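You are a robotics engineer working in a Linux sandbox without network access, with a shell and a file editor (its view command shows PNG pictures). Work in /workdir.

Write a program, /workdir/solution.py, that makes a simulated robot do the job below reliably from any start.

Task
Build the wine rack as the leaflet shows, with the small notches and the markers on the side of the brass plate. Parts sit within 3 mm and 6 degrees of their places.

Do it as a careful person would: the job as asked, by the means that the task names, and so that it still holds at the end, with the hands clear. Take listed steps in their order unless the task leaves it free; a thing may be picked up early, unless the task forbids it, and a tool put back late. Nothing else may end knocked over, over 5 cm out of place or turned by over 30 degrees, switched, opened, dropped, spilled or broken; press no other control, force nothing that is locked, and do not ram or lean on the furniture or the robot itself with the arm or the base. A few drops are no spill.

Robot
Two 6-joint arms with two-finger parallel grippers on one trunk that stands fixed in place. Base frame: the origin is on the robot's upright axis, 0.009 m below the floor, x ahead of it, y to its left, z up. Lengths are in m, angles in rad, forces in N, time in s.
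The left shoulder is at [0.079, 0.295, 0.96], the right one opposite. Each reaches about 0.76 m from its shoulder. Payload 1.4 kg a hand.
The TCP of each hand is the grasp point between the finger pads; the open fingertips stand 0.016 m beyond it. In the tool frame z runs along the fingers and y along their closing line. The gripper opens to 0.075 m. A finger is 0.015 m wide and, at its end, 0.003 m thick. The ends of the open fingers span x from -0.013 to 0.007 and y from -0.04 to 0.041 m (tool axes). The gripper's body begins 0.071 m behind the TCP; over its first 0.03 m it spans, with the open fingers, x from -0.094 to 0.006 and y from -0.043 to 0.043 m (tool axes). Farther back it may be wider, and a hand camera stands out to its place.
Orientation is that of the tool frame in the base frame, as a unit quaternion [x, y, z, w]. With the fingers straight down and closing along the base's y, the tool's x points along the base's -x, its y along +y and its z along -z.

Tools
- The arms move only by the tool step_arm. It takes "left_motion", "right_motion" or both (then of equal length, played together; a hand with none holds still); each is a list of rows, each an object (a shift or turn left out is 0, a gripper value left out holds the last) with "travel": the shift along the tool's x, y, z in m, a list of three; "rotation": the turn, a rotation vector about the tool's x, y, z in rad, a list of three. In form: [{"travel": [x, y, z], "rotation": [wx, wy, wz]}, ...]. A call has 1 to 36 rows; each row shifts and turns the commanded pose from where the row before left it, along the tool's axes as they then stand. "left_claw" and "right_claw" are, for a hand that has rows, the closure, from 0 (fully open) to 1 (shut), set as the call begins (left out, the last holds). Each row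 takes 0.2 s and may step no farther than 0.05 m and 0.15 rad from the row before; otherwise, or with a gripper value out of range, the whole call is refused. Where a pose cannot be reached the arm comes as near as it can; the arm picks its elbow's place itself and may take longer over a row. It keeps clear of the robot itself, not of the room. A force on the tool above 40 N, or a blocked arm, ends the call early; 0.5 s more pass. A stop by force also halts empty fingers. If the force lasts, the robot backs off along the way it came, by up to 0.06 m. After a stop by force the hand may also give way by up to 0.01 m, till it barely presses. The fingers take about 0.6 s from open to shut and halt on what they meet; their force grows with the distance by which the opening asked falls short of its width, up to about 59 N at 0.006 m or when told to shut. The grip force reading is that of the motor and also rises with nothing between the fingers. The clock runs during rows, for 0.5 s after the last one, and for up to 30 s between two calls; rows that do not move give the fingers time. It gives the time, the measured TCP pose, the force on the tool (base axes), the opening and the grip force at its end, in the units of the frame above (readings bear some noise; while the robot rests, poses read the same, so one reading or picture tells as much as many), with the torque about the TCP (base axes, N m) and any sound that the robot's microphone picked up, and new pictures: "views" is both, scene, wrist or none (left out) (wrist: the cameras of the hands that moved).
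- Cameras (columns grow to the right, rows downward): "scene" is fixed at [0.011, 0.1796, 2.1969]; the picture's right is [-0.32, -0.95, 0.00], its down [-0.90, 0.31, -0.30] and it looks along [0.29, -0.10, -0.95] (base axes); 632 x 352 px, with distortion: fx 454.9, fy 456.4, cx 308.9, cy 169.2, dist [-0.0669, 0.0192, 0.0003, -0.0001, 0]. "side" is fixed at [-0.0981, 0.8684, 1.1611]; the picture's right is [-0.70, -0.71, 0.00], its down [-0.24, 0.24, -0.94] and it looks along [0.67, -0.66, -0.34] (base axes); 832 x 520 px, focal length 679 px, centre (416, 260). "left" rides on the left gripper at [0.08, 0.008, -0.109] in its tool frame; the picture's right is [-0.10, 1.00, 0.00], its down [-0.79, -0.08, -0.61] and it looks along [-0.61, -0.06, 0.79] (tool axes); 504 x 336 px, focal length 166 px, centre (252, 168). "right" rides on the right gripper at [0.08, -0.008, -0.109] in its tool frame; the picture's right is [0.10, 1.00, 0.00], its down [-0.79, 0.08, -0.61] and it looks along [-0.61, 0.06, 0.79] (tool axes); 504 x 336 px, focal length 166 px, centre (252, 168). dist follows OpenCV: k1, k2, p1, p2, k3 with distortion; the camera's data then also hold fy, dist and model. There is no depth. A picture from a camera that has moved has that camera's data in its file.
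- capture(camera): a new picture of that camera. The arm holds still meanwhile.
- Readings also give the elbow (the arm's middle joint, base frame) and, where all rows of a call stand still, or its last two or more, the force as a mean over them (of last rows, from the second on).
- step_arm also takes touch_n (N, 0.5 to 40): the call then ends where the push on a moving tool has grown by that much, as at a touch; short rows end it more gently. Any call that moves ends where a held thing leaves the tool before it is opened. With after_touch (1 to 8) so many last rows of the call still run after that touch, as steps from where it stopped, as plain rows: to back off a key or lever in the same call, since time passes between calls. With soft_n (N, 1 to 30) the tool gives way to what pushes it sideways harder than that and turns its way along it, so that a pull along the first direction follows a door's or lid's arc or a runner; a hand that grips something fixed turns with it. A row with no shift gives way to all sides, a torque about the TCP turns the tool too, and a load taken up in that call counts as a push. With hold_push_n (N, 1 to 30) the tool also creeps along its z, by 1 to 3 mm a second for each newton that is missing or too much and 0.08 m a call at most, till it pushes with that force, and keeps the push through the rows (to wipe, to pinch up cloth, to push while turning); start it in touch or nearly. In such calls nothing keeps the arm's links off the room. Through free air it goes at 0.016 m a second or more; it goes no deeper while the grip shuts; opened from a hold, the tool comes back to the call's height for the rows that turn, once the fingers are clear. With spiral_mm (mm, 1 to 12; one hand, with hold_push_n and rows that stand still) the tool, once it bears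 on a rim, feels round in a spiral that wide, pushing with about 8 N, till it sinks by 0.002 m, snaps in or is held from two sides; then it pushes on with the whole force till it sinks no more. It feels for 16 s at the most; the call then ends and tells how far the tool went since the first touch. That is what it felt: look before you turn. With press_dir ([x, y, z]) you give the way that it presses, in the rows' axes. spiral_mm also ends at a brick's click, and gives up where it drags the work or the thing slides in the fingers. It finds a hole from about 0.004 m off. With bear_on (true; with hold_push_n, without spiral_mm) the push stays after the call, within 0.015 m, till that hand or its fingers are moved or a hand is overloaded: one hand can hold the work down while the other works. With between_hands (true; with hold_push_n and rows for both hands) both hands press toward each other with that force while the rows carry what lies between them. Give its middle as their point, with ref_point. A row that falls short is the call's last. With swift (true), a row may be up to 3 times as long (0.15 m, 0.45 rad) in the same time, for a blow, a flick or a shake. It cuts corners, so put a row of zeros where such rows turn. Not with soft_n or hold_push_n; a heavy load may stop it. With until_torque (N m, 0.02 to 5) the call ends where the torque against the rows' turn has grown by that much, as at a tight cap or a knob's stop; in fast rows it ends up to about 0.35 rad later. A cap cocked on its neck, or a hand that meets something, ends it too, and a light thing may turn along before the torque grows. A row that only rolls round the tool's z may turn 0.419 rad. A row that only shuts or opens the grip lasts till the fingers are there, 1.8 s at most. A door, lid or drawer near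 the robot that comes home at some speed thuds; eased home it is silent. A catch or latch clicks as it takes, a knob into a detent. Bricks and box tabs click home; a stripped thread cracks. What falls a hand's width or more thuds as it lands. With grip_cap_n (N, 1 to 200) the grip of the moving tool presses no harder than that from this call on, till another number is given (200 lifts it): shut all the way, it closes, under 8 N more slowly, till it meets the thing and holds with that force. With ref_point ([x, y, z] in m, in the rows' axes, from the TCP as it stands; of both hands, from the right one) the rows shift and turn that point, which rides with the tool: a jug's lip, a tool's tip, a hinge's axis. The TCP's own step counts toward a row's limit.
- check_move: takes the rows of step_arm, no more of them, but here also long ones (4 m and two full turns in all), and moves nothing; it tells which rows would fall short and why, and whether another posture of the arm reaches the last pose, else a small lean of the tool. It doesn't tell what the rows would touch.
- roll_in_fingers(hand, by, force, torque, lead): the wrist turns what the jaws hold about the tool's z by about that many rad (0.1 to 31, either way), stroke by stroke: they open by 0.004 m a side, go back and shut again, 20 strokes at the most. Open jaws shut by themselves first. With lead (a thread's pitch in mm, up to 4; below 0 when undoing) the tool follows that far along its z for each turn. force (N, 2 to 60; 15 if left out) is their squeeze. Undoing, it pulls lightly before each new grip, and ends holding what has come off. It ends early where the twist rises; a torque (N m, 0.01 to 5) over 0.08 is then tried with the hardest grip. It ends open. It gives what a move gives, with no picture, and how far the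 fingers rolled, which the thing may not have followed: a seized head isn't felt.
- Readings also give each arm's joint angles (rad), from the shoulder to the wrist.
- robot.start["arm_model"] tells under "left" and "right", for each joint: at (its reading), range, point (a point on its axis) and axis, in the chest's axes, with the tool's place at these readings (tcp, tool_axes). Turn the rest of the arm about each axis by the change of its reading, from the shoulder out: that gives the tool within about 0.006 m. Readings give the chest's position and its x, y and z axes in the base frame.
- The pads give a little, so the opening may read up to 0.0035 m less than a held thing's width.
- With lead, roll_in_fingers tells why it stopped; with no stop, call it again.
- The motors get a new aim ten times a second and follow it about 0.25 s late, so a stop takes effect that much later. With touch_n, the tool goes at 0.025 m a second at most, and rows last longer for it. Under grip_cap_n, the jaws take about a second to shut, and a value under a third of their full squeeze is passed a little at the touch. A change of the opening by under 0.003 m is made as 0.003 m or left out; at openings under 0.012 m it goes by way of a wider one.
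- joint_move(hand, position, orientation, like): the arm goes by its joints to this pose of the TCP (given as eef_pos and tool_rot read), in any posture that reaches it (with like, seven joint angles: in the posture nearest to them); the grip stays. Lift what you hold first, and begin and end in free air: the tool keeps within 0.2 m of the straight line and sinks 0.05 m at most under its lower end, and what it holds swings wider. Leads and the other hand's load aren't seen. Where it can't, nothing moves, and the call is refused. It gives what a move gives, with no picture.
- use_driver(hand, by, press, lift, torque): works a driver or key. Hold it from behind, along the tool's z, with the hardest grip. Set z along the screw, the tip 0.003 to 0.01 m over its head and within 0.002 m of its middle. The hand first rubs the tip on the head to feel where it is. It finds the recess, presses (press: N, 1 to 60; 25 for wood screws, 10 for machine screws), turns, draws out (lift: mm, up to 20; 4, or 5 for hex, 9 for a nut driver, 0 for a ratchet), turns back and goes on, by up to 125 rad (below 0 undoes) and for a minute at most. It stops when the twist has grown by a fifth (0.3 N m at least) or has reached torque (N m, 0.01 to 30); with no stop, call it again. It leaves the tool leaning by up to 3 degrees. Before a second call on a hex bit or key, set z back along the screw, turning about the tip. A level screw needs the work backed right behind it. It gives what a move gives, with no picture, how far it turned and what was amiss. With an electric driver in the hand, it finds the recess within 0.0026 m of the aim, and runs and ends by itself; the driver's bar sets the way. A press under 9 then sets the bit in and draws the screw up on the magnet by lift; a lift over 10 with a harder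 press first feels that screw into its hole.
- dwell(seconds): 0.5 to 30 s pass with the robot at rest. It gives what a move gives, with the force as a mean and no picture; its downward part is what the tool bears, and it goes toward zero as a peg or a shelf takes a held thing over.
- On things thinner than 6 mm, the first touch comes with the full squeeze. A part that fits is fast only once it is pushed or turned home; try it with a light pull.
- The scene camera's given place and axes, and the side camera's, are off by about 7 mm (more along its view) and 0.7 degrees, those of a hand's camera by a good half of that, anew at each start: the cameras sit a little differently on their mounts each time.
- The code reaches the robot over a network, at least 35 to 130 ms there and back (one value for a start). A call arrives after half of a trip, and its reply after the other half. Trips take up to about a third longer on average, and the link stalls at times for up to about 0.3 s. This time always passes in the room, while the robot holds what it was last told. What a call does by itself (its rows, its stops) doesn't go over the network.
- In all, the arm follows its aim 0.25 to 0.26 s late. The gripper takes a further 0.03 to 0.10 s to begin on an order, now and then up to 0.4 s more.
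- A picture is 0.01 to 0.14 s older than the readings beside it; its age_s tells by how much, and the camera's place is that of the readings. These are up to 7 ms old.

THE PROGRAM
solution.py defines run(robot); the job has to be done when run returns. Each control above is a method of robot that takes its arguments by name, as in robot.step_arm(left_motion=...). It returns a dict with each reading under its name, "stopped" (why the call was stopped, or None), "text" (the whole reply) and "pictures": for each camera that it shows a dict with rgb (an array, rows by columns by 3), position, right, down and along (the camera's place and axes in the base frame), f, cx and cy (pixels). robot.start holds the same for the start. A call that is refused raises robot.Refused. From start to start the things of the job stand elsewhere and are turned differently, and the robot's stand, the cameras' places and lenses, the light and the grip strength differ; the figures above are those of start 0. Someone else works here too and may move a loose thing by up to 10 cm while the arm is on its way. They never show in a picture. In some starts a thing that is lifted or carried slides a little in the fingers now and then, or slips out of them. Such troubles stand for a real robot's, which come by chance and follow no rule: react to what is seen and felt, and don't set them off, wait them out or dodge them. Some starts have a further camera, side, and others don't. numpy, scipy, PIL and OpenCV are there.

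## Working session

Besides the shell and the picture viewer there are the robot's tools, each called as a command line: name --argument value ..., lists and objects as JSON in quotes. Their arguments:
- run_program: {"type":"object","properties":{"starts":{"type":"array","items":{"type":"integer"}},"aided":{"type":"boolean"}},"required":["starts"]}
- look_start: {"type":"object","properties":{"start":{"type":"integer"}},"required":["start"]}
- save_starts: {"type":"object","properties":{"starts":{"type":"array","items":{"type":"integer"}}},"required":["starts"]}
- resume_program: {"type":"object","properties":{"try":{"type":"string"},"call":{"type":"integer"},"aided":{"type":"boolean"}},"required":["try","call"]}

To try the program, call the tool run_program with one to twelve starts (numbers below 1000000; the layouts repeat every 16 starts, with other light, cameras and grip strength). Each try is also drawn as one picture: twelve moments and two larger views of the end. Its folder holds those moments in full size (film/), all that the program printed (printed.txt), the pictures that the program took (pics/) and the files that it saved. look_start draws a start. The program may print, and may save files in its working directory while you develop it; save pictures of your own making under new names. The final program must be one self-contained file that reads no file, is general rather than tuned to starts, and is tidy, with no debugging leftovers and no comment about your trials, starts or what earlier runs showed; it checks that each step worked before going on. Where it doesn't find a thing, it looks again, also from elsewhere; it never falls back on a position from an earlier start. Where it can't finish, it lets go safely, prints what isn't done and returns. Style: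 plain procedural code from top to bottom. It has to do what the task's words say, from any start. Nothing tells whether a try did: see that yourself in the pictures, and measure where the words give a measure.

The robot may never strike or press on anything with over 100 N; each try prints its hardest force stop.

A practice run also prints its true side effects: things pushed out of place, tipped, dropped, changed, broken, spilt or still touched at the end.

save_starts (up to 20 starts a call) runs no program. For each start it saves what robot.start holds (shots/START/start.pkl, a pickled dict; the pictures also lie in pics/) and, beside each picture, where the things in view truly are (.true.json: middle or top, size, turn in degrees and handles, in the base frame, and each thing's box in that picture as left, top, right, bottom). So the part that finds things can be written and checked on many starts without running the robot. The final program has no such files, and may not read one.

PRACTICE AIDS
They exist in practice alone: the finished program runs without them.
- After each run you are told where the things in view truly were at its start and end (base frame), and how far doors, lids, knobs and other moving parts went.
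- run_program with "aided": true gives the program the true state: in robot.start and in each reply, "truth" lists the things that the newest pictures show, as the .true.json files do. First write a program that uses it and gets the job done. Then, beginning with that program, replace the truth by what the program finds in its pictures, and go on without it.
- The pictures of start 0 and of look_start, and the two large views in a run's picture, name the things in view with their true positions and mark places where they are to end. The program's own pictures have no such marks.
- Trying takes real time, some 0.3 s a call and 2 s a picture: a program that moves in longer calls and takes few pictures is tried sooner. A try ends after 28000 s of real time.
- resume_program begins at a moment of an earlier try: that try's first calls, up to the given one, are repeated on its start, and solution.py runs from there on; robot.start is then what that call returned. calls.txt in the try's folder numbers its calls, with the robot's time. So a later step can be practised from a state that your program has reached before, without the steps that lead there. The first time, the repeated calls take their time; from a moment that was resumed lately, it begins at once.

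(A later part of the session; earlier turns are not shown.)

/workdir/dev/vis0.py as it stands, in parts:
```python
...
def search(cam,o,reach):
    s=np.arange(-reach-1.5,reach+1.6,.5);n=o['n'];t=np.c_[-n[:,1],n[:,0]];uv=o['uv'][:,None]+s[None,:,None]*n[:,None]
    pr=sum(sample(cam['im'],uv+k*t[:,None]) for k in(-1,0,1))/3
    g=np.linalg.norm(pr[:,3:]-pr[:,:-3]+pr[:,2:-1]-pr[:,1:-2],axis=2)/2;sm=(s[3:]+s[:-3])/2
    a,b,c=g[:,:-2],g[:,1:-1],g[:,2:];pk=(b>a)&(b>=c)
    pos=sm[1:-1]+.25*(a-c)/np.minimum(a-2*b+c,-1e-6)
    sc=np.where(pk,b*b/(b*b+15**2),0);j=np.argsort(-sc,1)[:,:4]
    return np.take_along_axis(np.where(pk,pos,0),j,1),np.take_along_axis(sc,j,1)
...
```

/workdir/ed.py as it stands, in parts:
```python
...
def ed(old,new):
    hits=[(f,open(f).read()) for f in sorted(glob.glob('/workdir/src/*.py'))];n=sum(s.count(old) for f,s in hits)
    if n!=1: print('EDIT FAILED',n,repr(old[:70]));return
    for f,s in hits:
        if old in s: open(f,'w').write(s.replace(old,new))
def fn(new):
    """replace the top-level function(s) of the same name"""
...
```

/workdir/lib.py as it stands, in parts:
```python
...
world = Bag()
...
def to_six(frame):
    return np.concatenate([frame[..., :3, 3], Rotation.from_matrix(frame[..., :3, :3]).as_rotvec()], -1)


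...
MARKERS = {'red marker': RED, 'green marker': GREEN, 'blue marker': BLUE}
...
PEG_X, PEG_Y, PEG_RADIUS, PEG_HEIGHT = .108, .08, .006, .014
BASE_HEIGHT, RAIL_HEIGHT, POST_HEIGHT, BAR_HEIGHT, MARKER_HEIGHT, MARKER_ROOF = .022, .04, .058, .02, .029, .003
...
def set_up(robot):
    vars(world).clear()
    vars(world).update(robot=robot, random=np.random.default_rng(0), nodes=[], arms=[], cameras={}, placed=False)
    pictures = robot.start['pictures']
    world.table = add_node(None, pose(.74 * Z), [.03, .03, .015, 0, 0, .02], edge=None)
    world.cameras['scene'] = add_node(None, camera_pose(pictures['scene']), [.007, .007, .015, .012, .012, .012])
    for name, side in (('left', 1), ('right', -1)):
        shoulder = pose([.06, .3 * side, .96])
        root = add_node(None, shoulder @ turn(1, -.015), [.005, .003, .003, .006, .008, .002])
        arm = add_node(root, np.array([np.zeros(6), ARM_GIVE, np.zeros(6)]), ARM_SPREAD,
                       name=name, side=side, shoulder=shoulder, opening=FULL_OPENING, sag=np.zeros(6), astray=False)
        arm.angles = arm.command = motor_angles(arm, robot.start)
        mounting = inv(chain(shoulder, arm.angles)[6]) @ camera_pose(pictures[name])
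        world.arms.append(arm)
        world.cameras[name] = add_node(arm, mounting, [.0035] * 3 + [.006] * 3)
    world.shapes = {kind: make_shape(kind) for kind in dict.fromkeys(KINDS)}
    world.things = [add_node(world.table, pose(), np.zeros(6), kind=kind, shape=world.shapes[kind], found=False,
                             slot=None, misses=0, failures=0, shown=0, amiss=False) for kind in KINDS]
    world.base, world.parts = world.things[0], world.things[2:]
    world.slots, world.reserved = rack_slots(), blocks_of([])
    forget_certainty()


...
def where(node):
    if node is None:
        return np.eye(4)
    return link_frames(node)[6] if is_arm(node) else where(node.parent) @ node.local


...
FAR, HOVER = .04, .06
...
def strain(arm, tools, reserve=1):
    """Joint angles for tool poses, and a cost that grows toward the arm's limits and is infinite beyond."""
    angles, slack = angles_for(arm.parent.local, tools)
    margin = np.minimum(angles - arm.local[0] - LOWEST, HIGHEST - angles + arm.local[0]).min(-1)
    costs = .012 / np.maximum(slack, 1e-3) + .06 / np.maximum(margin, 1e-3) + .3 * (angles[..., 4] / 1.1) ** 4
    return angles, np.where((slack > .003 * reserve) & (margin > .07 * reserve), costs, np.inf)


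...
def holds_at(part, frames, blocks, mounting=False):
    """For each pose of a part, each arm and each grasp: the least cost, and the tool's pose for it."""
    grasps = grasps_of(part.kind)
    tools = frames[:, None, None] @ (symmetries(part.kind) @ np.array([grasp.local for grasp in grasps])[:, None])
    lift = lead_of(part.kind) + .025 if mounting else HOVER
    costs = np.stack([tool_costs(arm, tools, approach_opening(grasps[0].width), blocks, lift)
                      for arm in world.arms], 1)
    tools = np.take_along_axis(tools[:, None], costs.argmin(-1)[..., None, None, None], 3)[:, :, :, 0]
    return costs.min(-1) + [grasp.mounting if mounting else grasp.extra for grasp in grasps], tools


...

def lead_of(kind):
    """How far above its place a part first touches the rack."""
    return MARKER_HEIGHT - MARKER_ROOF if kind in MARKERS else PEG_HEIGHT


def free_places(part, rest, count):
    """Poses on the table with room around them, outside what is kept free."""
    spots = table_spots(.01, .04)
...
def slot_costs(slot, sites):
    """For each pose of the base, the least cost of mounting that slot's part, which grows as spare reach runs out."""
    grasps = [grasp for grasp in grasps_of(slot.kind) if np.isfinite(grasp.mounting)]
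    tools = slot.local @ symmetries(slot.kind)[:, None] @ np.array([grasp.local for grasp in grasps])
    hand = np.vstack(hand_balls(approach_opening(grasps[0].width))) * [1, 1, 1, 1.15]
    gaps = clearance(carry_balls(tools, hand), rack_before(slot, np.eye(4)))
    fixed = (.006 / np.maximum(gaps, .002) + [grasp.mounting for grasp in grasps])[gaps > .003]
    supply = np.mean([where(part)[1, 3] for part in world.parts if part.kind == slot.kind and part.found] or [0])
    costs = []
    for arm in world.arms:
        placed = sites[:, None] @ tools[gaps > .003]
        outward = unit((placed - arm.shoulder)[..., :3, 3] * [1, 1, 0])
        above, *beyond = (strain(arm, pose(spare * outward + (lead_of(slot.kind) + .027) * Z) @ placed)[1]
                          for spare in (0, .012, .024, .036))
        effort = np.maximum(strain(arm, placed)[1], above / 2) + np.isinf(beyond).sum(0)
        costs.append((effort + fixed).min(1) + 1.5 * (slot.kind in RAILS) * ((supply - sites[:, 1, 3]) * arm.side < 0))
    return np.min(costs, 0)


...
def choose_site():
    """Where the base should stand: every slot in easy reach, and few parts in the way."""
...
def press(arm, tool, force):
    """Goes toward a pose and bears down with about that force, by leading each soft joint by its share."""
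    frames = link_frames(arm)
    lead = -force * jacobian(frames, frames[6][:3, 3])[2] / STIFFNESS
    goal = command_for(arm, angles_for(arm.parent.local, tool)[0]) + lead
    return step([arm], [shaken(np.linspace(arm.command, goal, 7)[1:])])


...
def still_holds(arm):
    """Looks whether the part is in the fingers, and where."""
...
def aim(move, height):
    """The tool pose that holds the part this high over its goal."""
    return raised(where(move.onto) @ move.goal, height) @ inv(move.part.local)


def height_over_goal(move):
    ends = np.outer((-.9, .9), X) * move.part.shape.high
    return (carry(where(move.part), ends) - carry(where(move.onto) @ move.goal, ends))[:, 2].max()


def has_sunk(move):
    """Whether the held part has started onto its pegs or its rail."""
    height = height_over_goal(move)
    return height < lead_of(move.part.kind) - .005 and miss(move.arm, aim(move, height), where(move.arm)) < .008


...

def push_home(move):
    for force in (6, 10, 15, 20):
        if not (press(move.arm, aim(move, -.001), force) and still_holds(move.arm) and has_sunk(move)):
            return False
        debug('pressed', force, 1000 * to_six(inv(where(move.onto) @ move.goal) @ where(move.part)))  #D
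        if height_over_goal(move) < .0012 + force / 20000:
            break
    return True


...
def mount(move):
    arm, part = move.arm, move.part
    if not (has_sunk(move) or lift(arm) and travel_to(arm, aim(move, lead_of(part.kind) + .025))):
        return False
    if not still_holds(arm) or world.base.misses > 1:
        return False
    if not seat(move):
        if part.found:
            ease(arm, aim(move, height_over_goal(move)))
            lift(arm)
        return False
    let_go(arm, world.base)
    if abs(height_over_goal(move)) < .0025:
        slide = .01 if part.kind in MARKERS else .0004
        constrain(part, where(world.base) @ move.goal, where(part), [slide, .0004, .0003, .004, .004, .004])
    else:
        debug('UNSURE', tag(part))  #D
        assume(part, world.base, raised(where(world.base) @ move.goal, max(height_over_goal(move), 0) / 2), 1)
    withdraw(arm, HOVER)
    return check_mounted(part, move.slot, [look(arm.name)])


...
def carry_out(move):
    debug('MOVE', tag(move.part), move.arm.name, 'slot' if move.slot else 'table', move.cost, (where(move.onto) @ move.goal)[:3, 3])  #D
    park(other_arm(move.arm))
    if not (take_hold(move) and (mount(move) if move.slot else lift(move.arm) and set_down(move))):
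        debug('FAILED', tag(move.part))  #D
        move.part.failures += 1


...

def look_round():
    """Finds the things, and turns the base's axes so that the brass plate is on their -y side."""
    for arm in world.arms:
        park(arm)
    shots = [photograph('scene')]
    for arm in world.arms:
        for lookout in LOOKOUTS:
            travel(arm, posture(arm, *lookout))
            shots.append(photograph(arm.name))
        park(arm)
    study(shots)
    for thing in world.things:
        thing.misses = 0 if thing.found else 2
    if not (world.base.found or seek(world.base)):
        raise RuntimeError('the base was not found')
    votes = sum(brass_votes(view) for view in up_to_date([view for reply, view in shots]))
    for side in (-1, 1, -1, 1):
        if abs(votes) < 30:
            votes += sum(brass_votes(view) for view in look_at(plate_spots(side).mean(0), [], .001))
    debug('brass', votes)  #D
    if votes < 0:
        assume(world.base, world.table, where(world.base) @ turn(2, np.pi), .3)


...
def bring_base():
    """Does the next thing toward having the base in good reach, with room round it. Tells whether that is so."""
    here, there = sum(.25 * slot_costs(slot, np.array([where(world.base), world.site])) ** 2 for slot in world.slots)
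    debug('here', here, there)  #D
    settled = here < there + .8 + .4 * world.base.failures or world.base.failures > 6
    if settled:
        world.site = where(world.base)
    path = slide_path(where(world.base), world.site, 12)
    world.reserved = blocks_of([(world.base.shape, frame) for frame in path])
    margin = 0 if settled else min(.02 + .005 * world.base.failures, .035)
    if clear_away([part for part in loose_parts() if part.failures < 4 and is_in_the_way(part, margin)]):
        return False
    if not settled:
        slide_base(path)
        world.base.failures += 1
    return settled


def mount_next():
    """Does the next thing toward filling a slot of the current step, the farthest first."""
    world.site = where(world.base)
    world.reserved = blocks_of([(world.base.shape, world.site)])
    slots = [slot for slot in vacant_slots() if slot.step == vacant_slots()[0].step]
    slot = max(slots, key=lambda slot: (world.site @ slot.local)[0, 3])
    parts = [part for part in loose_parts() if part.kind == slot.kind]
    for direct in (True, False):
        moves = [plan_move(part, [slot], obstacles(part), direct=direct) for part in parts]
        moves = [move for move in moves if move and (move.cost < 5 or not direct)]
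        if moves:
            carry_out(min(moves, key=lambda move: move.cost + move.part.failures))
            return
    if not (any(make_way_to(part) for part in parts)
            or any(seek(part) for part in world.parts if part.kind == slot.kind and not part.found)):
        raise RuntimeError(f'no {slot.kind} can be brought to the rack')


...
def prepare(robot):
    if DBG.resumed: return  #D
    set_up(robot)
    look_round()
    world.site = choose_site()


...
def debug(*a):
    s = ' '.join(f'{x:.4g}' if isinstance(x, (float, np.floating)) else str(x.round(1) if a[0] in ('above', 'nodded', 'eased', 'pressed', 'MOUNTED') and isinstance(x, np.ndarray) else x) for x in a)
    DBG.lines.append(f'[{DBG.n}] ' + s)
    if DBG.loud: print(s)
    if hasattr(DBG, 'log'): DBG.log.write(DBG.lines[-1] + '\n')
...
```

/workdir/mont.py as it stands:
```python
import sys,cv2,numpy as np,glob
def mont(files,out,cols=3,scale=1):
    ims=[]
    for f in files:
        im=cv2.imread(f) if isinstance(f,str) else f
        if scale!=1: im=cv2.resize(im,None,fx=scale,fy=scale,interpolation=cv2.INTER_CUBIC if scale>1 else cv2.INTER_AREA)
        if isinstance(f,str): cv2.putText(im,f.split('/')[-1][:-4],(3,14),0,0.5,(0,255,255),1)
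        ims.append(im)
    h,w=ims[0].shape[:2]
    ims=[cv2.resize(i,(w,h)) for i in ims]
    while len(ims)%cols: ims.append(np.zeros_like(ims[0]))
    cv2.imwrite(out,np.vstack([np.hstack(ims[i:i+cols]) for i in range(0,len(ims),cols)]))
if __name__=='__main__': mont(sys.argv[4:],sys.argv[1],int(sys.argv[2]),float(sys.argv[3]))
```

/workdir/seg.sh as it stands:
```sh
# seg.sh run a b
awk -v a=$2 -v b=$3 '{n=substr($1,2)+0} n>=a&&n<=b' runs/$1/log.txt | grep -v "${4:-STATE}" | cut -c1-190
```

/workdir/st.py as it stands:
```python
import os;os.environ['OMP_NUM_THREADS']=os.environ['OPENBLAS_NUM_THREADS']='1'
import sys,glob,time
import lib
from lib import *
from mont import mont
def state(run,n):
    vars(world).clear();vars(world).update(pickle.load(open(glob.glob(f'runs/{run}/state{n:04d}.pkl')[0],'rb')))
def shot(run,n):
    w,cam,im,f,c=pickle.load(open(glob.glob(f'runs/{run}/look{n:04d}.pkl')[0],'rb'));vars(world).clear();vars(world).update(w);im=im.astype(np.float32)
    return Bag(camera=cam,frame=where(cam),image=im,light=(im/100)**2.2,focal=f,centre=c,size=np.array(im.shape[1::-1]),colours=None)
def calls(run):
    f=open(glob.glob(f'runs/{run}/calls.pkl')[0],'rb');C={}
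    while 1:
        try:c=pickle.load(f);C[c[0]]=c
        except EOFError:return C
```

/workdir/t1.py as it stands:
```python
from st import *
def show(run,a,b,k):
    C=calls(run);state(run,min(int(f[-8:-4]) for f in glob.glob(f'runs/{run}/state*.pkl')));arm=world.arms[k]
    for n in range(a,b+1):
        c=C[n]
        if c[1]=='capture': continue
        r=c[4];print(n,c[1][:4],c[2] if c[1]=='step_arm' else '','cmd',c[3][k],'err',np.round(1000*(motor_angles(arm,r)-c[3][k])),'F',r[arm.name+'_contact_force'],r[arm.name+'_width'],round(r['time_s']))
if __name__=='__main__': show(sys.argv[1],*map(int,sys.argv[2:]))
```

```bash
cd /workdir && cat > e1.py <<'E'
from ed import *
ed('''    here, there = sum(''','''    world.site = choose_site()
    here, there = sum(''')
ed('''    look_round()
    world.site = choose_site()
''','''    look_round()
''')
ed("cameras={}, placed=False)","cameras={},\n                       placed=False, caution=1)")
ed("    return angles, np.where((slack > .003 * reserve) & (margin > .07 * reserve), costs, np.inf)",
   "    return angles, np.where(np.minimum(slack / .003, margin / .07) > reserve * world.caution, costs, np.inf)")
ed("lift = lead_of(part.kind) + .025 if mounting else HOVER","lift = approach_height(part.kind) if mounting else HOVER")
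ed("aim(move, lead_of(part.kind) + .025)","aim(move, approach_height(part.kind))")
ed("(lead_of(slot.kind) + .027) * Z","(approach_height(slot.kind) + .002) * Z")
fn('''def lead_of(kind):
    """How far above its place a part first touches the rack."""
    return MARKER_HEIGHT - MARKER_ROOF if kind in MARKERS else PEG_HEIGHT


def approach_height(kind):
    return lead_of(kind) + .025 * world.caution''')
ed('''        raise RuntimeError(f'no {slot.kind} can be brought to the rack')
''','''        if world.caution < .5:
            raise RuntimeError(f'no {slot.kind} can be brought to the rack')
        world.caution -= .3
''')
ed('''            carry_out(min(moves, key=lambda move: move.cost + move.part.failures))
''','''            carry_out(min(moves, key=lambda move: move.cost + move.part.failures))
            world.caution = 1
''')
fn('''def push_home(move):
    for force in (6, 10, 15, 20):
        if height_over_goal(move) < force / 8000:
            break
        if not (press(move.arm, aim(move, -.001), force) and still_holds(move.arm) and has_sunk(move)):
            return False
        debug('pressed', force, 1000 * to_six(inv(where(move.onto) @ move.goal) @ where(move.part)))  #D
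    return True''')
E
python3 e1.py; sh seg.sh 019_start36 275 360 settle | cut -c1-130; sh seg.sh 019_start38 180 212 settle| cut -c1-130;  sh seg.sh 019_start38 355 400 settle| cut -c1-130
```

```text
added approach_height
[275] SLIPPED bott5 [ 0.52  -0.271 -2.518] 0.7624 0.6153
[275]    held bott5 s43 m0.85 t0.72 [19.1  0.1 21.1] [-0.645 -0.006 -0.764]
[279] SLIPPED bott5 [ -0.033   0.01  -10.412] 0.7158 0.5155
[279]    held bott5 s48 m0.87 t0.69 [18.9  0.2 21.4] [-0.639 -0.006 -0.769]
[280] above [-0.8  2.3 17.1  6.9 -0.4 -1. ]
[284] pressed 3 [-0.1  1.7  5.9  2.2 10.6 -4.5]
[286] SLIPPED bott5 [-1.783 -2.064 48.082] 0.3008 0.05958
[286]    held bott5 s29 m0.87 t0.69 [18.1  0.1 18.7] [-0.677 -0.004 -0.736]
[286] BLOCKED 1
[290] SLIPPED bott5 [-0.004  0.143 16.238] 0.5649 0.2707
[290]    held bott5 s25 m0.85 t0.62 [19.   0.1 19.1] [-0.694 -0.003 -0.72 ]
[293] above [-1.5  2.  19.  12.   8.9  0.5]
[297] pressed 3 [-8.3  4.5  9.8 18.4 37.9 11.2]
[300] SLIPPED bott5 [  2.077   2.153 -15.066] 0.4319 0.2408
[300]    held bott5 s27 m0.66 t0.65 [20.6 -0.  21.7] [-0.681 -0.003 -0.732]
[300] BLOCKED 2
[304] SLIPPED bott5 [  0.618   0.329 -24.332] 0.5058 0.1883
[304]    held bott5 s36 m0.68 t0.64 [19.8 -0.1 22.4] [-0.657 -0.002 -0.754]
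[307] above [ 0.9  2.3 18.2 13.4  7.4  0.3]
[311] pressed 3 [-2.3 -0.4  6.8 -1.6 16.3  3.9]
[313] SLIPPED bott5 [ -0.037  -0.997 -29.462] 0.6137 0.2956
[313]    held bott5 s53 m0.78 t0.59 [18.6 -0.1 21.4] [-0.63  -0.003 -0.777]
[313] BLOCKED 3
[316] SLIPPED bott5 [ -0.354   0.164 -13.264] 0.6909 0.5729
[316]    held bott5 s52 m0.89 t0.73 [18.1 -0.  21.3] [-0.62  -0.004 -0.784]
[318] above [-2.3  1.2 17.9 10.1  3.6  1. ]
[322] pressed 3 [-3.4  1.6  8.1  9.2 19.4  4.3]
[325] SLIPPED bott5 [  4.911   4.615 -11.397] 0.5128 0.3277
[325] SLIPPED bott5 [ -3.894  -4.043 -49.692] 0.6318 0.5614
[325]    held bott5 s59 m0.85 t0.79 [17.7 -0.1 23. ] [-0.572 -0.002 -0.82 ]
[325] BLOCKED 4
[330] SLIPPED bott5 [  0.009  -0.175 -32.168] 0.7364 0.4862
[330]    held bott5 s68 m0.87 t0.80 [16.9 -0.2 23.3] [-0.546  0.    -0.838]
[333] above [-1.6  1.7 21.8 18.2  7.9  0.4]
[337] pressed 3 [-1.9  1.4  7.5 -1.1 10.5  5.4]
[339] SLIPPED bott5 [  0.309   0.589 -58.56 ] 0.6223 0.4092
[339]    held bott5 s65 m0.89 t0.82 [15.5 -0.2 24.9] [-0.49   0.003 -0.871]
[339] BLOCKED 5
[342]    held bott5 s69 m0.87 t0.81 [15.5 -0.3 24.9] [-0.488  0.005 -0.873]
[347] above [-1.2  4.6 21.1 15.5  7.7  2.5]
[351] pressed 3 [1.7 1.6 7.6 9.3 6.8 1.3]
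[353] SLIPPED bott5 [  0.992  -0.197 -60.72 ] 0.6417 0.4631
[353]    held bott5 s65 m0.89 t0.83 [14.4 -0.2 25.5] [-0.427  0.003 -0.904]
[353] BLOCKED 6
[356]   doubt 0 ['base0 o-5 s87 m0.40 t0.48']
[356]    held bott5 s72 m0.91 t0.83 [14.3 -0.2 25.7] [-0.423  0.002 -0.906]
[357] above [-3.3  4.2 23.9 21.9 11.8  1.4]
[360] pressed 3 [-0.2 -0.2 -0.2  1.6  1.9  4.4]
[181] SLIPPED bott5 [-0.014 -0.398 17.015] 0.6209 0.4504
[181]    held bott5 s54 m0.83 t0.84 [19.3 -0.  21. ] [-0.658 -0.005 -0.753]
[182] above [ 0.3  0.9 14.9  0.9  1.2  2. ]
[186] pressed 3 [ 2.7  0.2  9.9  1.9 -7.5 -0.4]
[189]   doubt 0 ['base0 o-5 s61 m0.31 t0.37']
[189]   doubt 1 ['base0 o-1 s58 m0.30 t0.37']
[189]   doubt 2 ['base0 o1 s126 m0.12 t0.26']
[189]    held bott5 s38 m0.40 t0.68 [19.1 -0.  20.8] [-0.659 -0.004 -0.753]
[189] BLOCKED 1
[193] SLIPPED bott5 [ 3.78   3.597 12.584] 0.3461 0.2692
[193]   doubt 0 ['base0 o-4 s89 m0.32 t0.28']
[193]   doubt 1 ['base0 o0 s90 m0.35 t0.32']
[193]   doubt 2 ['base0 o-0 s90 m0.36 t0.30']
[193]    held bott5 s47 m0.39 t0.78 [23.8  0.  24.2] [-0.674 -0.005 -0.739]
[197]   doubt 0 ['base0 o-4 s61 m0.32 t0.39', 'neck6 o-5 s68 m0.21 t0.91', 'neck7 o-4 s27 m0.08 t0.85', 'top8 o-3 s13 m0.07 t0.00'
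[197]   doubt 1 ['base0 o1 s62 m0.34 t0.40', 'neck6 o-1 s68 m0.20 t0.91', 'neck7 o0 s27 m0.10 t0.85', 'top8 o3 s15 m0.08 t0.00']
[197]   doubt 2 ['base0 o-0 s61 m0.33 t0.37', 'neck6 o-0 s71 m0.17 t0.92', 'neck7 o1 s40 m0.21 t0.90', 'top8 o0 s9 m0.11 t0.00']
[197]    held bott5 s50 m0.39 t0.81 [23.8 -0.  24. ] [-0.675 -0.005 -0.738]
[197] FAILED bott5
[197] STATE real 683s cpu 49s
[199]   doubt 0 ['base0 o-4 s60 m0.32 t0.40', 'neck6 o-5 s68 m0.20 t0.91', 'neck7 o-3 s26 m0.07 t0.84', 'top8 o-2 s13 m0.05 t0.00'
[199]   doubt 1 ['base0 o-1 s60 m0.35 t0.39', 'neck6 o2 s67 m0.15 t0.91', 'neck7 o-0 s25 m0.08 t0.84', 'top8 o4 s15 m0.07 t0.00']
[199]   doubt 2 ['base0 o-0 s60 m0.34 t0.39', 'neck6 o0 s70 m0.15 t0.92', 'neck7 o1 s43 m0.22 t0.90', 'top8 o0 s9 m0.12 t0.00']
[199]    held bott5 s41 m0.45 t0.81 [23.7 -0.  23.9] [-0.675 -0.005 -0.737]
[199] ASIDE bott5
[202]   doubt 0 ['bott3 o-4 s11 m0.05 t0.68']
[202]   doubt 1 ['bott3 o7 s34 m0.15 t0.81']
[202]   doubt 2 ['bott3 o0 s23 m0.17 t0.84']
[202]    held bott5 s45 m0.38 t0.73 [23.7 -0.  23.8] [-0.675 -0.005 -0.737]
[204] down -3.13
[209] STATE real 730s cpu 53s
[209] SEEK base0 True
[212]   doubt 0 ['base0 o-4 s187 m0.24 t0.36']
[212]   doubt 1 ['base0 o5 s175 m0.30 t0.41']
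[212] STATE real 737s cpu 54s
[212] SEEK top8 True
[356]    held red18 s7 m0.83 t0.35 [ 9.4 -0.1 21. ] [-0.391  0.001 -0.92 ]
[359]    held red18 s7 m0.87 t0.26 [ 9.2 -0.1 20.8] [-0.39   0.001 -0.921]
[361] above [  2.6  -0.2  31.3  -3.4 -11.    1.5]
[365] pressed 3 [-11.1   0.7   2.1   2.   43.8  -2.2]
[368]    held red18 s4 m0.62 t0.00 [ 8.9 -0.1 20.8] [-0.389  0.002 -0.921]
[368] BLOCKED 1
[372]    held red18 s4 m0.83 t0.44 [ 8.8 -0.1 20.7] [-0.385  0.002 -0.923]
[373] above [  2.8  -0.8  33.3  -3.5 -12.3   0.1]
[376] pressed 3 [-11.1   0.8   1.    4.7  42.5  -4.9]
[379]    held red18 s4 m0.51 t0.00 [ 8.6 -0.1 20.7] [-0.383  0.003 -0.924]
[379] BLOCKED 2
[380] STOPPED stopped in row 9 (left hand): the force on the tool passed its limit at 40 N (the readings are from after the stop);
[383]    held red18 s5 m0.82 t0.51 [ 8.4 -0.1 20.7] [-0.379  0.002 -0.925]
[384] above [  2.9  -1.5  32.   -1.8 -14.4   1.2]
[388] pressed 3 [-11.8   0.7   1.6   3.8  44.   -5.2]
[391]    held red18 s4 m0.49 t0.00 [ 8.2 -0.1 20.8] [-0.376  0.002 -0.927]
[391] BLOCKED 3
[395]    held red18 s6 m0.92 t0.27 [ 8.2 -0.1 20.8] [-0.375  0.002 -0.927]
[399] above [ 0.6  1.2 32.5 -2.4 -7.9 -1.4]
```

```bash
cd /workdir && python3 mont.py v/a.jpg 3 0.6 runs/019_start38/look0181.jpg runs/019_start38/look0189.jpg runs/019_start38/look0197.jpg runs/019_start38/look0212.jpg runs/019_start38/look0359.jpg runs/019_start38/look0368.jpg runs/019_start36/look0279.jpg runs/019_start36/look0286.jpg runs/019_start36/look0313.jpg; python3 t1.py 019_start38 360 381 0;  python3 t1.py 019_start38 180 190 0;  python3 t1.py 019_start36 278 286 1
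```

```text
360 step {} cmd [-0.962  1.109 -0.831 -0.765  0.036  0.181] err [ 3. 22. -8. 10. -2. -3.] F [3.9, -6.1, -0.6] 0.0299 873
361 step {} cmd [-0.962  1.102 -0.836 -0.764  0.037  0.181] err [  4.  22. -21.  14.  -2.  -1.] F [4.6, -6.6, 0.5] 0.0299 876
362 step {} cmd [-0.962  1.142 -0.836 -0.764  0.037  0.181] err [  2. -16.  -3.   8.  -2.  -1.] F [-3.4, 5.4, -0.2] 0.0299 878
363 step {} cmd [-0.962  1.146 -0.836 -0.764  0.037  0.181] err [  1.  -8. -26.  10.  -2.  -1.] F [-4.1, 6.7, 0.9] 0.0299 879
364 step {} cmd [-0.962  1.171 -0.836 -0.764  0.037  0.181] err [  2.  -9. -27.  12.  -0.  -1.] F [-2.4, 1.2, 1.7] 0.0299 880
365 step {} cmd [-0.963  1.139 -0.797 -0.781  0.036  0.18 ] err [ 3. 11. -4.  6. -7. -2.] F [-3.1, 3.9, -0.8] 0.0299 886
366 step {} cmd [-0.963  1.165 -0.783 -0.766  0.035  0.18 ] err [  3. -10. -20. -13.  -6.  -2.] F [-1.4, 1.1, 3.1] 0.0299 890
367 dwel  cmd [-0.963  1.165 -0.783 -0.766  0.035  0.18 ] err [  3.  -9. -20. -13.  -6.  -2.] F [-4.4, 5.6, 1.3] 0.0299 892
369 step {} cmd [-0.961  1.114 -0.855 -0.738  0.036  0.18 ] err [  2.  38. -55.  20.   2.  -6.] F [1.0, -0.8, -0.4] 0.03 900
370 step {} cmd [-0.96   1.113 -0.858 -0.736  0.036  0.18 ] err [ 4. 13. -8.  9. -3. -3.] F [2.0, -3.4, 0.2] 0.03 903
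371 dwel  cmd [-0.96   1.113 -0.858 -0.736  0.036  0.18 ] err [ 4. 14. -9.  9. -3. -3.] F [3.5, -5.5, 0.7] 0.03 904
373 step {} cmd [-0.962  1.111 -0.855 -0.749  0.037  0.182] err [  3.  22. -28.  21.  -2.  -1.] F [4.1, -5.4, 0.4] 0.03 907
374 step {} cmd [-0.962  1.153 -0.855 -0.749  0.037  0.182] err [  2. -13. -26.  18.  -2.  -1.] F [-0.4, 1.8, 1.3] 0.03 908
375 step {} cmd [-0.962  1.165 -0.855 -0.749  0.037  0.182] err [  3. -17. -16.  14.  -4.   0.] F [-1.9, 2.7, 1.0] 0.03 910
376 step {} cmd [-0.963  1.147 -0.811 -0.77   0.037  0.181] err [ 2. 12. -5.  4. -6. -5.] F [0.4, -1.9, -0.9] 0.0299 915
377 step {} cmd [-0.963  1.173 -0.796 -0.756  0.035  0.181] err [  0. -18.  -3. -30.  -2.  -1.] F [-1.8, 2.5, 2.1] 0.0299 920
378 dwel  cmd [-0.963  1.173 -0.796 -0.756  0.035  0.181] err [ -0. -18.  -3. -30.  -0.  -1.] F [-2.3, 4.6, 1.9] 0.0299 921
380 step {} cmd [-0.962  1.125 -0.873 -0.723  0.038  0.181] err [ 1. 65. -2. -6. -1. -5.] F [6.0, -8.6, 2.8] 0.0299 924
381 step {} cmd [-0.962  1.114 -0.857 -0.744  0.038  0.181] err [  2.  -8.  36. -22.   0.   2.] F [-3.8, 5.2, -1.4] 0.0299 929
180 dwel  cmd [-0.513  0.726  0.097 -1.606 -0.162 -0.163] err [-1. 12.  8. 11.  5. -1.] F [2.4, -0.7, -2.8] 0.0237 444
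182 step {} cmd [-0.51   0.72   0.115 -1.639 -0.172 -0.16 ] err [ 0. 14.  3. 14.  2.  2.] F [-0.7, -0.4, -1.9] 0.0237 448
183 step {} cmd [-0.51   0.754  0.115 -1.639 -0.172 -0.16 ] err [ -0. -14.   5.  13.   3.   1.] F [-3.8, 2.6, 2.0] 0.0237 449
184 step {} cmd [-0.51   0.768  0.115 -1.639 -0.172 -0.16 ] err [  0. -27.   5.  13.   2.   1.] F [-5.7, 3.1, 3.0] 0.0237 450
185 step {} cmd [-0.51   0.781  0.115 -1.639 -0.172 -0.16 ] err [ -1. -39.   5.  11.   2.   1.] F [-5.5, 2.2, 4.9] 0.0237 452
186 step {} cmd [-0.512  0.767  0.136 -1.635 -0.169 -0.161] err [ -1. -18. -14. -17.  -1.   2.] F [-0.4, -0.4, 2.7] 0.0237 457
187 step {} cmd [-0.512  0.792  0.153 -1.584 -0.165 -0.161] err [ -3. -36. -30. -72.  -5.   2.] F [0.4, 0.3, 5.6] 0.0237 461
188 dwel  cmd [-0.512  0.792  0.153 -1.584 -0.165 -0.161] err [ -3. -36. -30. -72.  -5.   2.] F [0.6, -0.1, 5.9] 0.0237 462
190 step {} cmd [-0.512  0.729  0.125 -1.616 -0.171 -0.159] err [  1.  22. -19.  -4.   3.  -3.] F [5.2, -2.5, -0.5] 0.0237 472
278 dwel  cmd [ 0.087  0.619  0.188 -1.169  0.634  1.099] err [ -1.   7.  12.   2. -12.  -3.] F [0.7, -0.5, -0.5] 0.0238 705
280 step {} cmd [ 0.087  0.624  0.182 -1.165  0.635  1.105] err [  0.  13.   3.   8. -12.  -4.] F [1.9, -0.9, -1.6] 0.0238 708
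281 step {} cmd [ 0.087  0.663  0.182 -1.165  0.635  1.105] err [ -2. -20.   3.   9. -12.  -2.] F [-2.3, 0.7, 0.8] 0.0238 709
282 step {} cmd [ 0.087  0.677  0.182 -1.165  0.635  1.105] err [ -2. -27.   3.   7. -12.  -4.] F [-4.1, -0.8, 3.5] 0.0238 711
283 step {} cmd [ 0.087  0.69   0.182 -1.165  0.635  1.105] err [ -1. -41.   4.   7. -11.  -4.] F [-4.2, -0.6, 3.8] 0.0238 712
284 step {} cmd [ 0.088  0.668  0.205 -1.182  0.616  1.104] err [ -5. -10.  -3. -15.  17.  -6.] F [-2.0, 1.3, 0.6] 0.0238 717
285 dwel  cmd [ 0.088  0.668  0.205 -1.182  0.616  1.104] err [ -4. -10.  -3. -15.  17.  -6.] F [0.1, 0.5, 1.3] 0.0238 718
```

View /workdir/v/a.jpg

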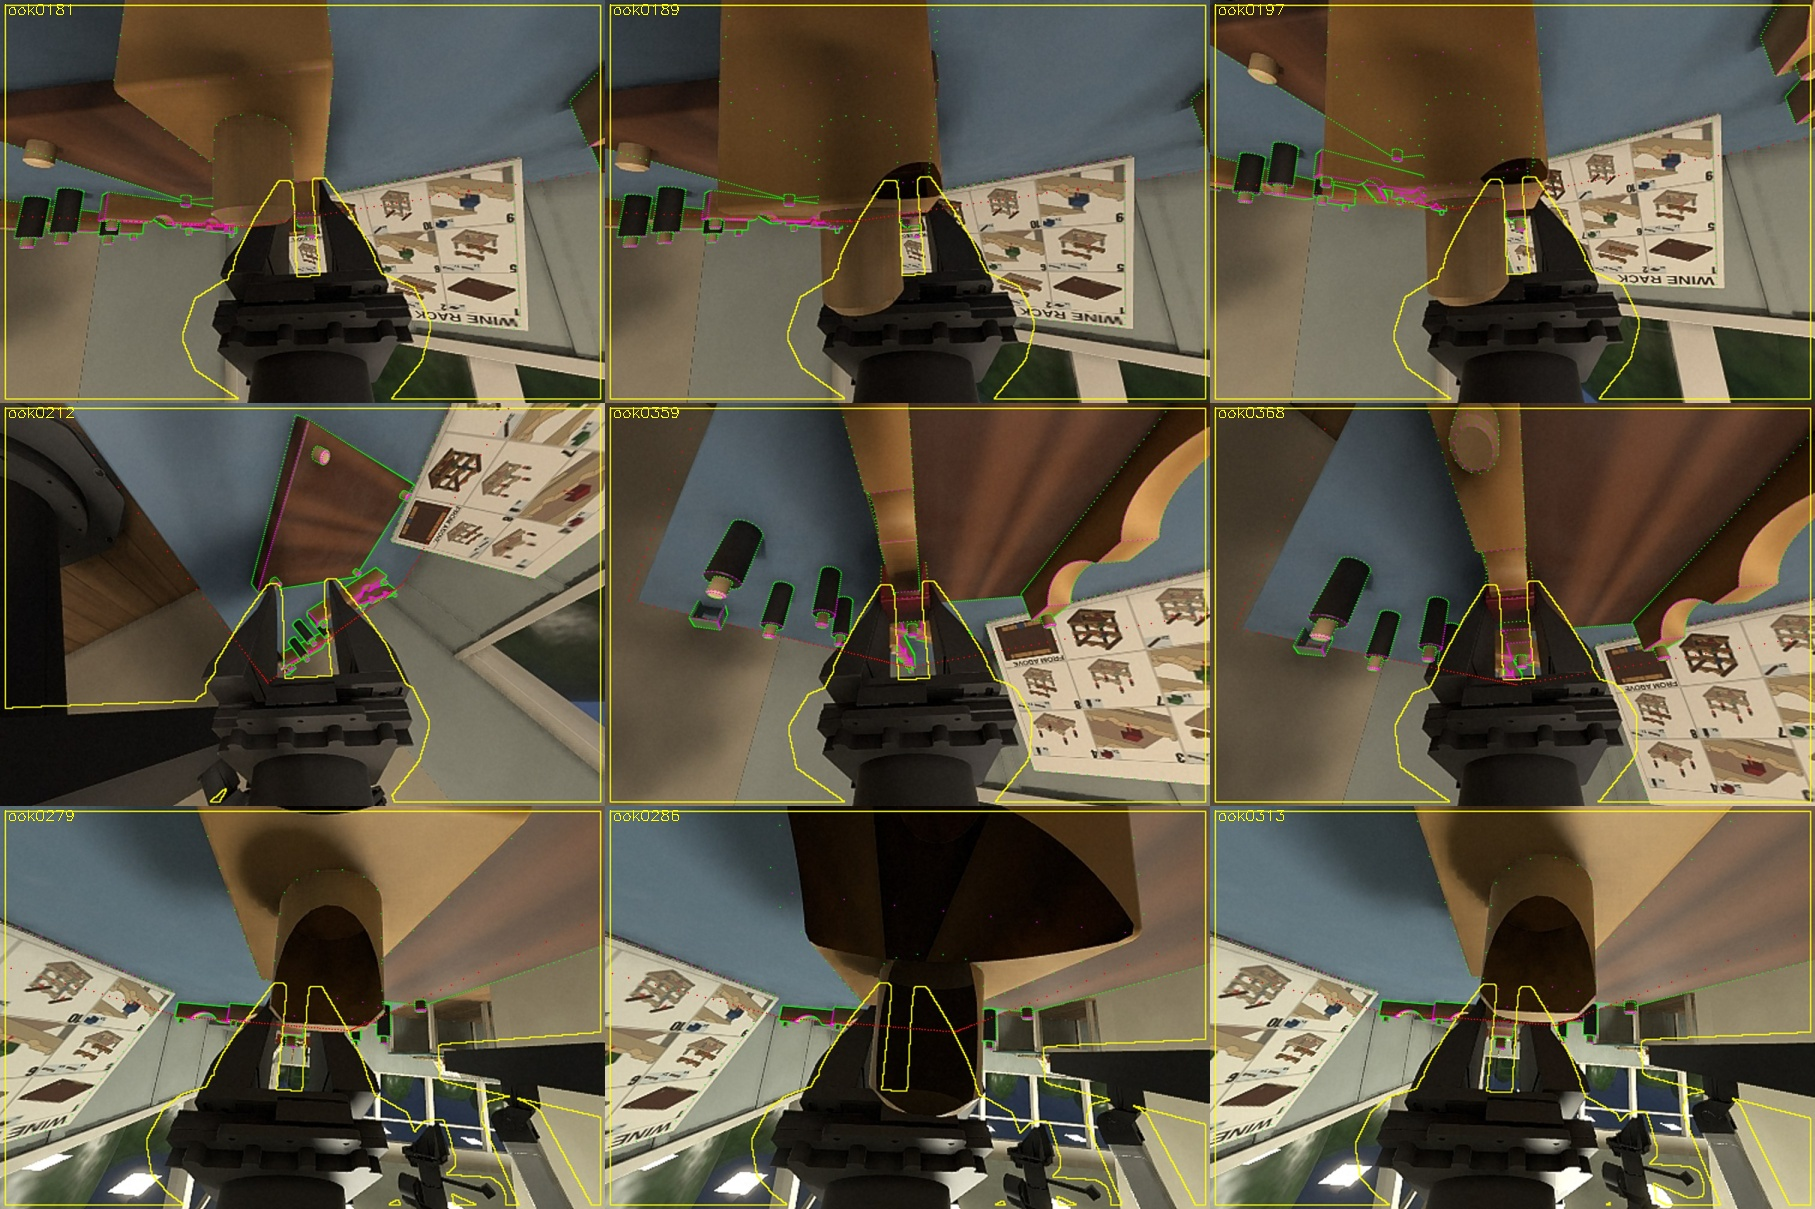

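```bash
cd /workdir && cat > t_post.py <<'E'
from st import *
import re
R=[]
for d in sorted(sum([glob.glob(f'runs/{a}*') for a in sys.argv[1:]],[])):
    run=d[5:];C=calls(run);L=open(d+'/log.txt').read()
    for seg in re.split(r'(?=\[\d+\] STATE)',L):
        m=re.search(r'\[(\d+)\] MOVE ([a-z]+)\d+ (\w+) slot (\S+)',seg);ab=re.findall(r'\[(\d+)\] above \[(.*?)\]',seg)
        if not(m and ab): continue
        n=int(ab[0][0]);q=C[n][3][m[3]=='right'];last=int(re.findall(r'\[(\d+)\]',seg)[-1])
        h=re.findall(r'held.*\[(.*?)\] \[(.*?)\]',seg)[0];z=[float(x) for x in h[1].split()];p=[float(x) for x in h[0].split()]
        pr=re.findall(r'pressed 3 \[(.*?)\]',seg)
        R.append((run,n,m[2],float(m[4]),q,seg.count('BLOCKED'),seg.count('settle'),seg.count('FAILED'),np.degrees(np.arcsin(-z[0])),norm(p),[float(x) for x in ab[0][1].split()]))
for kinds in (('post',),('bott','neck'),('top',),('red','gree','blue')):
    print(kinds)
    for lo,hi in ((-2,-.8),(-.8,-.65),(-.65,-.5),(-.5,-.2),(-.2,.3),(.3,2)):
        S=[r for r in R if r[2] in kinds and lo<r[4][2]<=hi]
        if S: print(f'  elbow {lo}..{hi} n{len(S)} blocked {np.mean([r[5]>0 for r in S]):.2f} {sum(r[5] for r in S)} settle {np.mean([r[6] for r in S]):.1f} failed {sum(r[7] for r in S)} off {np.mean([norm(r[10][:2]) for r in S]):.1f}')
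    for end in (0,1):
      for lo,hi in ((-90,-20),(-20,12),(12,28),(28,36),(36,44),(44,90)):
        S=[r for r in R if r[2] in kinds and lo<r[8]<=hi and (r[9]>50)==end]
        if S: print(f'  end{end} tilt {lo}..{hi} n{len(S)} blocked {np.mean([r[5]>0 for r in S]):.2f} {sum(r[5] for r in S)} settle {np.mean([r[6] for r in S]):.1f} failed {sum(r[7] for r in S)}')
E
python3 t_post.py 018 019
```

```text
('post',)
  elbow -2..-0.8 n1 blocked 0.00 0 settle 7.0 failed 0 off 0.8
  elbow -0.8..-0.65 n1 blocked 0.00 0 settle 4.0 failed 0 off 0.8
  elbow -0.65..-0.5 n2 blocked 0.00 0 settle 5.5 failed 0 off 0.5
  elbow -0.5..-0.2 n43 blocked 0.00 0 settle 5.0 failed 0 off 1.2
  elbow -0.2..0.3 n91 blocked 0.00 0 settle 4.7 failed 0 off 1.4
  elbow 0.3..2 n46 blocked 0.00 0 settle 4.3 failed 0 off 2.1
  end0 tilt -90..-20 n8 blocked 0.00 0 settle 4.8 failed 0
  end0 tilt -20..12 n49 blocked 0.00 0 settle 4.1 failed 0
  end0 tilt 12..28 n64 blocked 0.00 0 settle 4.7 failed 0
  end0 tilt 28..36 n26 blocked 0.00 0 settle 5.2 failed 0
  end0 tilt 36..44 n20 blocked 0.00 0 settle 5.0 failed 0
  end0 tilt 44..90 n17 blocked 0.00 0 settle 5.2 failed 0
('bott', 'neck')
  elbow -2..-0.8 n1 blocked 0.00 0 settle 9.0 failed 0 off 0.8
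  elbow -0.8..-0.65 n1 blocked 0.00 0 settle 15.0 failed 0 off 2.6
  elbow -0.65..-0.5 n18 blocked 0.11 7 settle 7.3 failed 0 off 0.8
  elbow -0.5..-0.2 n56 blocked 0.02 1 settle 6.6 failed 1 off 1.2
  elbow -0.2..0.3 n56 blocked 0.04 7 settle 5.9 failed 3 off 1.4
  elbow 0.3..2 n6 blocked 0.00 0 settle 5.0 failed 0 off 2.1
  end0 tilt -20..12 n14 blocked 0.00 0 settle 4.5 failed 0
  end0 tilt 12..28 n59 blocked 0.02 1 settle 5.8 failed 3
  end0 tilt 28..36 n30 blocked 0.00 0 settle 6.1 failed 0
  end0 tilt 36..44 n28 blocked 0.14 14 settle 8.6 failed 1
  end1 tilt -90..-20 n3 blocked 0.00 0 settle 9.7 failed 0
  end1 tilt 12..28 n2 blocked 0.00 0 settle 6.5 failed 0
  end1 tilt 28..36 n1 blocked 0.00 0 settle 6.0 failed 0
  end1 tilt 36..44 n1 blocked 0.00 0 settle 10.0 failed 0
('top',)
  elbow -0.8..-0.65 n2 blocked 0.50 1 settle 8.0 failed 0 off 0.9
  elbow -0.65..-0.5 n4 blocked 0.00 0 settle 5.2 failed 0 off 1.0
  elbow -0.5..-0.2 n14 blocked 0.00 0 settle 5.6 failed 0 off 0.8
  elbow -0.2..0.3 n21 blocked 0.05 4 settle 5.7 failed 0 off 1.0
  elbow 0.3..2 n1 blocked 0.00 0 settle 11.0 failed 0 off 1.5
  end0 tilt 12..28 n10 blocked 0.10 4 settle 5.7 failed 0
  end0 tilt 28..36 n10 blocked 0.00 0 settle 5.0 failed 0
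  end0 tilt 36..44 n18 blocked 0.00 0 settle 6.1 failed 0
  end1 tilt 36..44 n4 blocked 0.25 1 settle 7.2 failed 0
('red', 'gree', 'blue')
  elbow -2..-0.8 n1 blocked 1.00 3 settle 13.0 failed 0 off 2.6
  elbow -0.65..-0.5 n2 blocked 0.00 0 settle 14.0 failed 0 off 1.9
  elbow -0.5..-0.2 n30 blocked 0.13 4 settle 7.3 failed 2 off 1.2
  elbow -0.2..0.3 n55 blocked 0.05 4 settle 6.8 failed 3 off 1.4
  elbow 0.3..2 n13 blocked 0.15 5 settle 10.5 failed 0 off 2.7
  end0 tilt -20..12 n21 blocked 0.00 0 settle 6.0 failed 1
  end0 tilt 12..28 n53 blocked 0.15 11 settle 7.6 failed 3
  end0 tilt 28..36 n21 blocked 0.10 5 settle 8.8 failed 1
  end0 tilt 36..44 n5 blocked 0.00 0 settle 9.0 failed 0
  end0 tilt 44..90 n1 blocked 0.00 0 settle 12.0 failed 0
```

```bash
cd /workdir && for f in runs/01[89]*/log.txt; do grep -E "MOVE|above|pressed 3|BLOCKED|nodded|MOUNTED" $f | awk -v f=$(echo $f | cut -c6-16) '/MOVE/{k=($3~/red|gree|blue/); if(s~/BLOCK/)print f,s; s=""} k{ if($2=="above"||$2=="nodded"||$2=="pressed"){t=$0; sub(/^[^ ]* /,"",t); gsub(/\[ */,"",t); split(t,a," +"); o=($2=="pressed")?1:0; s=s" "substr($2,1,1)"("a[2+o]","a[3+o]","a[4+o]")"} else s=s" "$2 ($2=="MOVE"?$1 $3:"")}' ; done | cut -c1-330
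```

```text
018_start20  MOVE[919]blue20 a(-0.5,0.2,31.1) n(0.5,1.2,25.1) p(1.4,0.5,25.8) BLOCKED a(-0.1,-0.4,30.4) n(0.5,0.2,22.3) p(-3.3,-1.,7.1) a(0.6,-0.1,6.5) n(1.4,0.6,-0.6) MOUNTED
018_start20  MOVE[993]blue20 a(-0.3,0.6,31.) n(0.9,1.1,24.8) p(1.1,0.3,25.4) BLOCKED a(-0.2,-0.5,31.2) n(-0.1,-0.,23.5) p(-5.,-1.4,7.2) a(-0.5,-0.5,6.1) n(0.2,-0.1,-0.9) MOUNTED
018_start30  MOVE[251]red18 a(-1.5,-6.1,35.1) n(-5.,-5.9,31.1) p(-6.3,-6.4,30.8) BLOCKED a(-1.9,-2.5,31.9) n(-3.8,-1.9,29.1) p(-3.7,-2.7,30.) BLOCKED a(-4.1,-5.,32.9) n(-5.9,-4.6,30.3) p(-5.2,-4.9,31.1) BLOCKED a(-0.8,-4.,32.5) n(-3.,-3.2,29.9) p(-3.,-3.6,30.7) BLOCKED a(-0.2,-0.2,29.3) n(0.6,0.7,21.9) p(5.1,1.1,10.4) a(-1.9,-1.
018_start31  MOVE[552]gree19 a(-0.2,0.6,30.8) n(0.7,0.,23.8) p(-1.1,4.8,21.4) BLOCKED a(-0.4,0.9,29.5) n(0.3,0.1,21.5) p(3.2,-2.5,6.4) a(-0.5,0.8,7.4) n(0.6,-0.3,-3.5) MOUNTED
018_start34  MOVE[295]red18 a(-1.8,-1.7,29.2) n(-1.1,-0.6,24.8) p(-1.6,-0.5,25.2) BLOCKED a(-1.6,-0.5,31.1) n(0.1,0.8,23.2) p(2.5,0.9,9.1) a(-2.,-1.3,4.9) n(-0.5,0.,-1.) MOUNTED
019_start33  MOVE[748]blue20 a(-0.2,1.2,30.4) p(-1.8,-7.,24.3) BLOCKED a(-0.1,0.1,27.8) p(4.,-0.3,7.9) n(-0.8,0.,0.3) MOUNTED
019_start35  MOVE[226]red18 a(1.6,1.,30.5) p(-8.5,-0.5,7.5) BLOCKED a(1.2,0.4,29.8) p(-7.5,-0.5,7.7) n(2.8,0.5,0.2) n(3.3,0.1,0.1) n(0.2,0.1,0.4) MOUNTED
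019_start38  MOVE[340]red18 a(2.6,-0.2,31.3) p(-11.1,0.7,2.1) BLOCKED a(2.8,-0.8,33.3) p(-11.1,0.8,1.) BLOCKED a(2.9,-1.5,32.) p(-11.8,0.7,1.6) BLOCKED a(0.6,1.2,32.5) p(-7.5,0.2,7.7) n(0.1,0.3,0.2) MOUNTED
019_start43  MOVE[367]red18 a(1.2,0.5,31.1) p(-7.8,0.,6.4) BLOCKED a(1.8,1.2,31.8) p(-8.2,-0.8,6.7) BLOCKED a(4.7,0.,31.8) p(-6.9,0.,6.8) n(1.3,0.4,0.8) n(1.1,-0.1,0.7) MOUNTED
019_start47  MOVE[510]gree19 a(-1.3,0.6,31.1) p(-2.,-7.4,24.6) BLOCKED a(-2.1,-0.5,32.5) p(4.3,0.7,10.2) n(0.5,-0.1,0.3) MOUNTED
```

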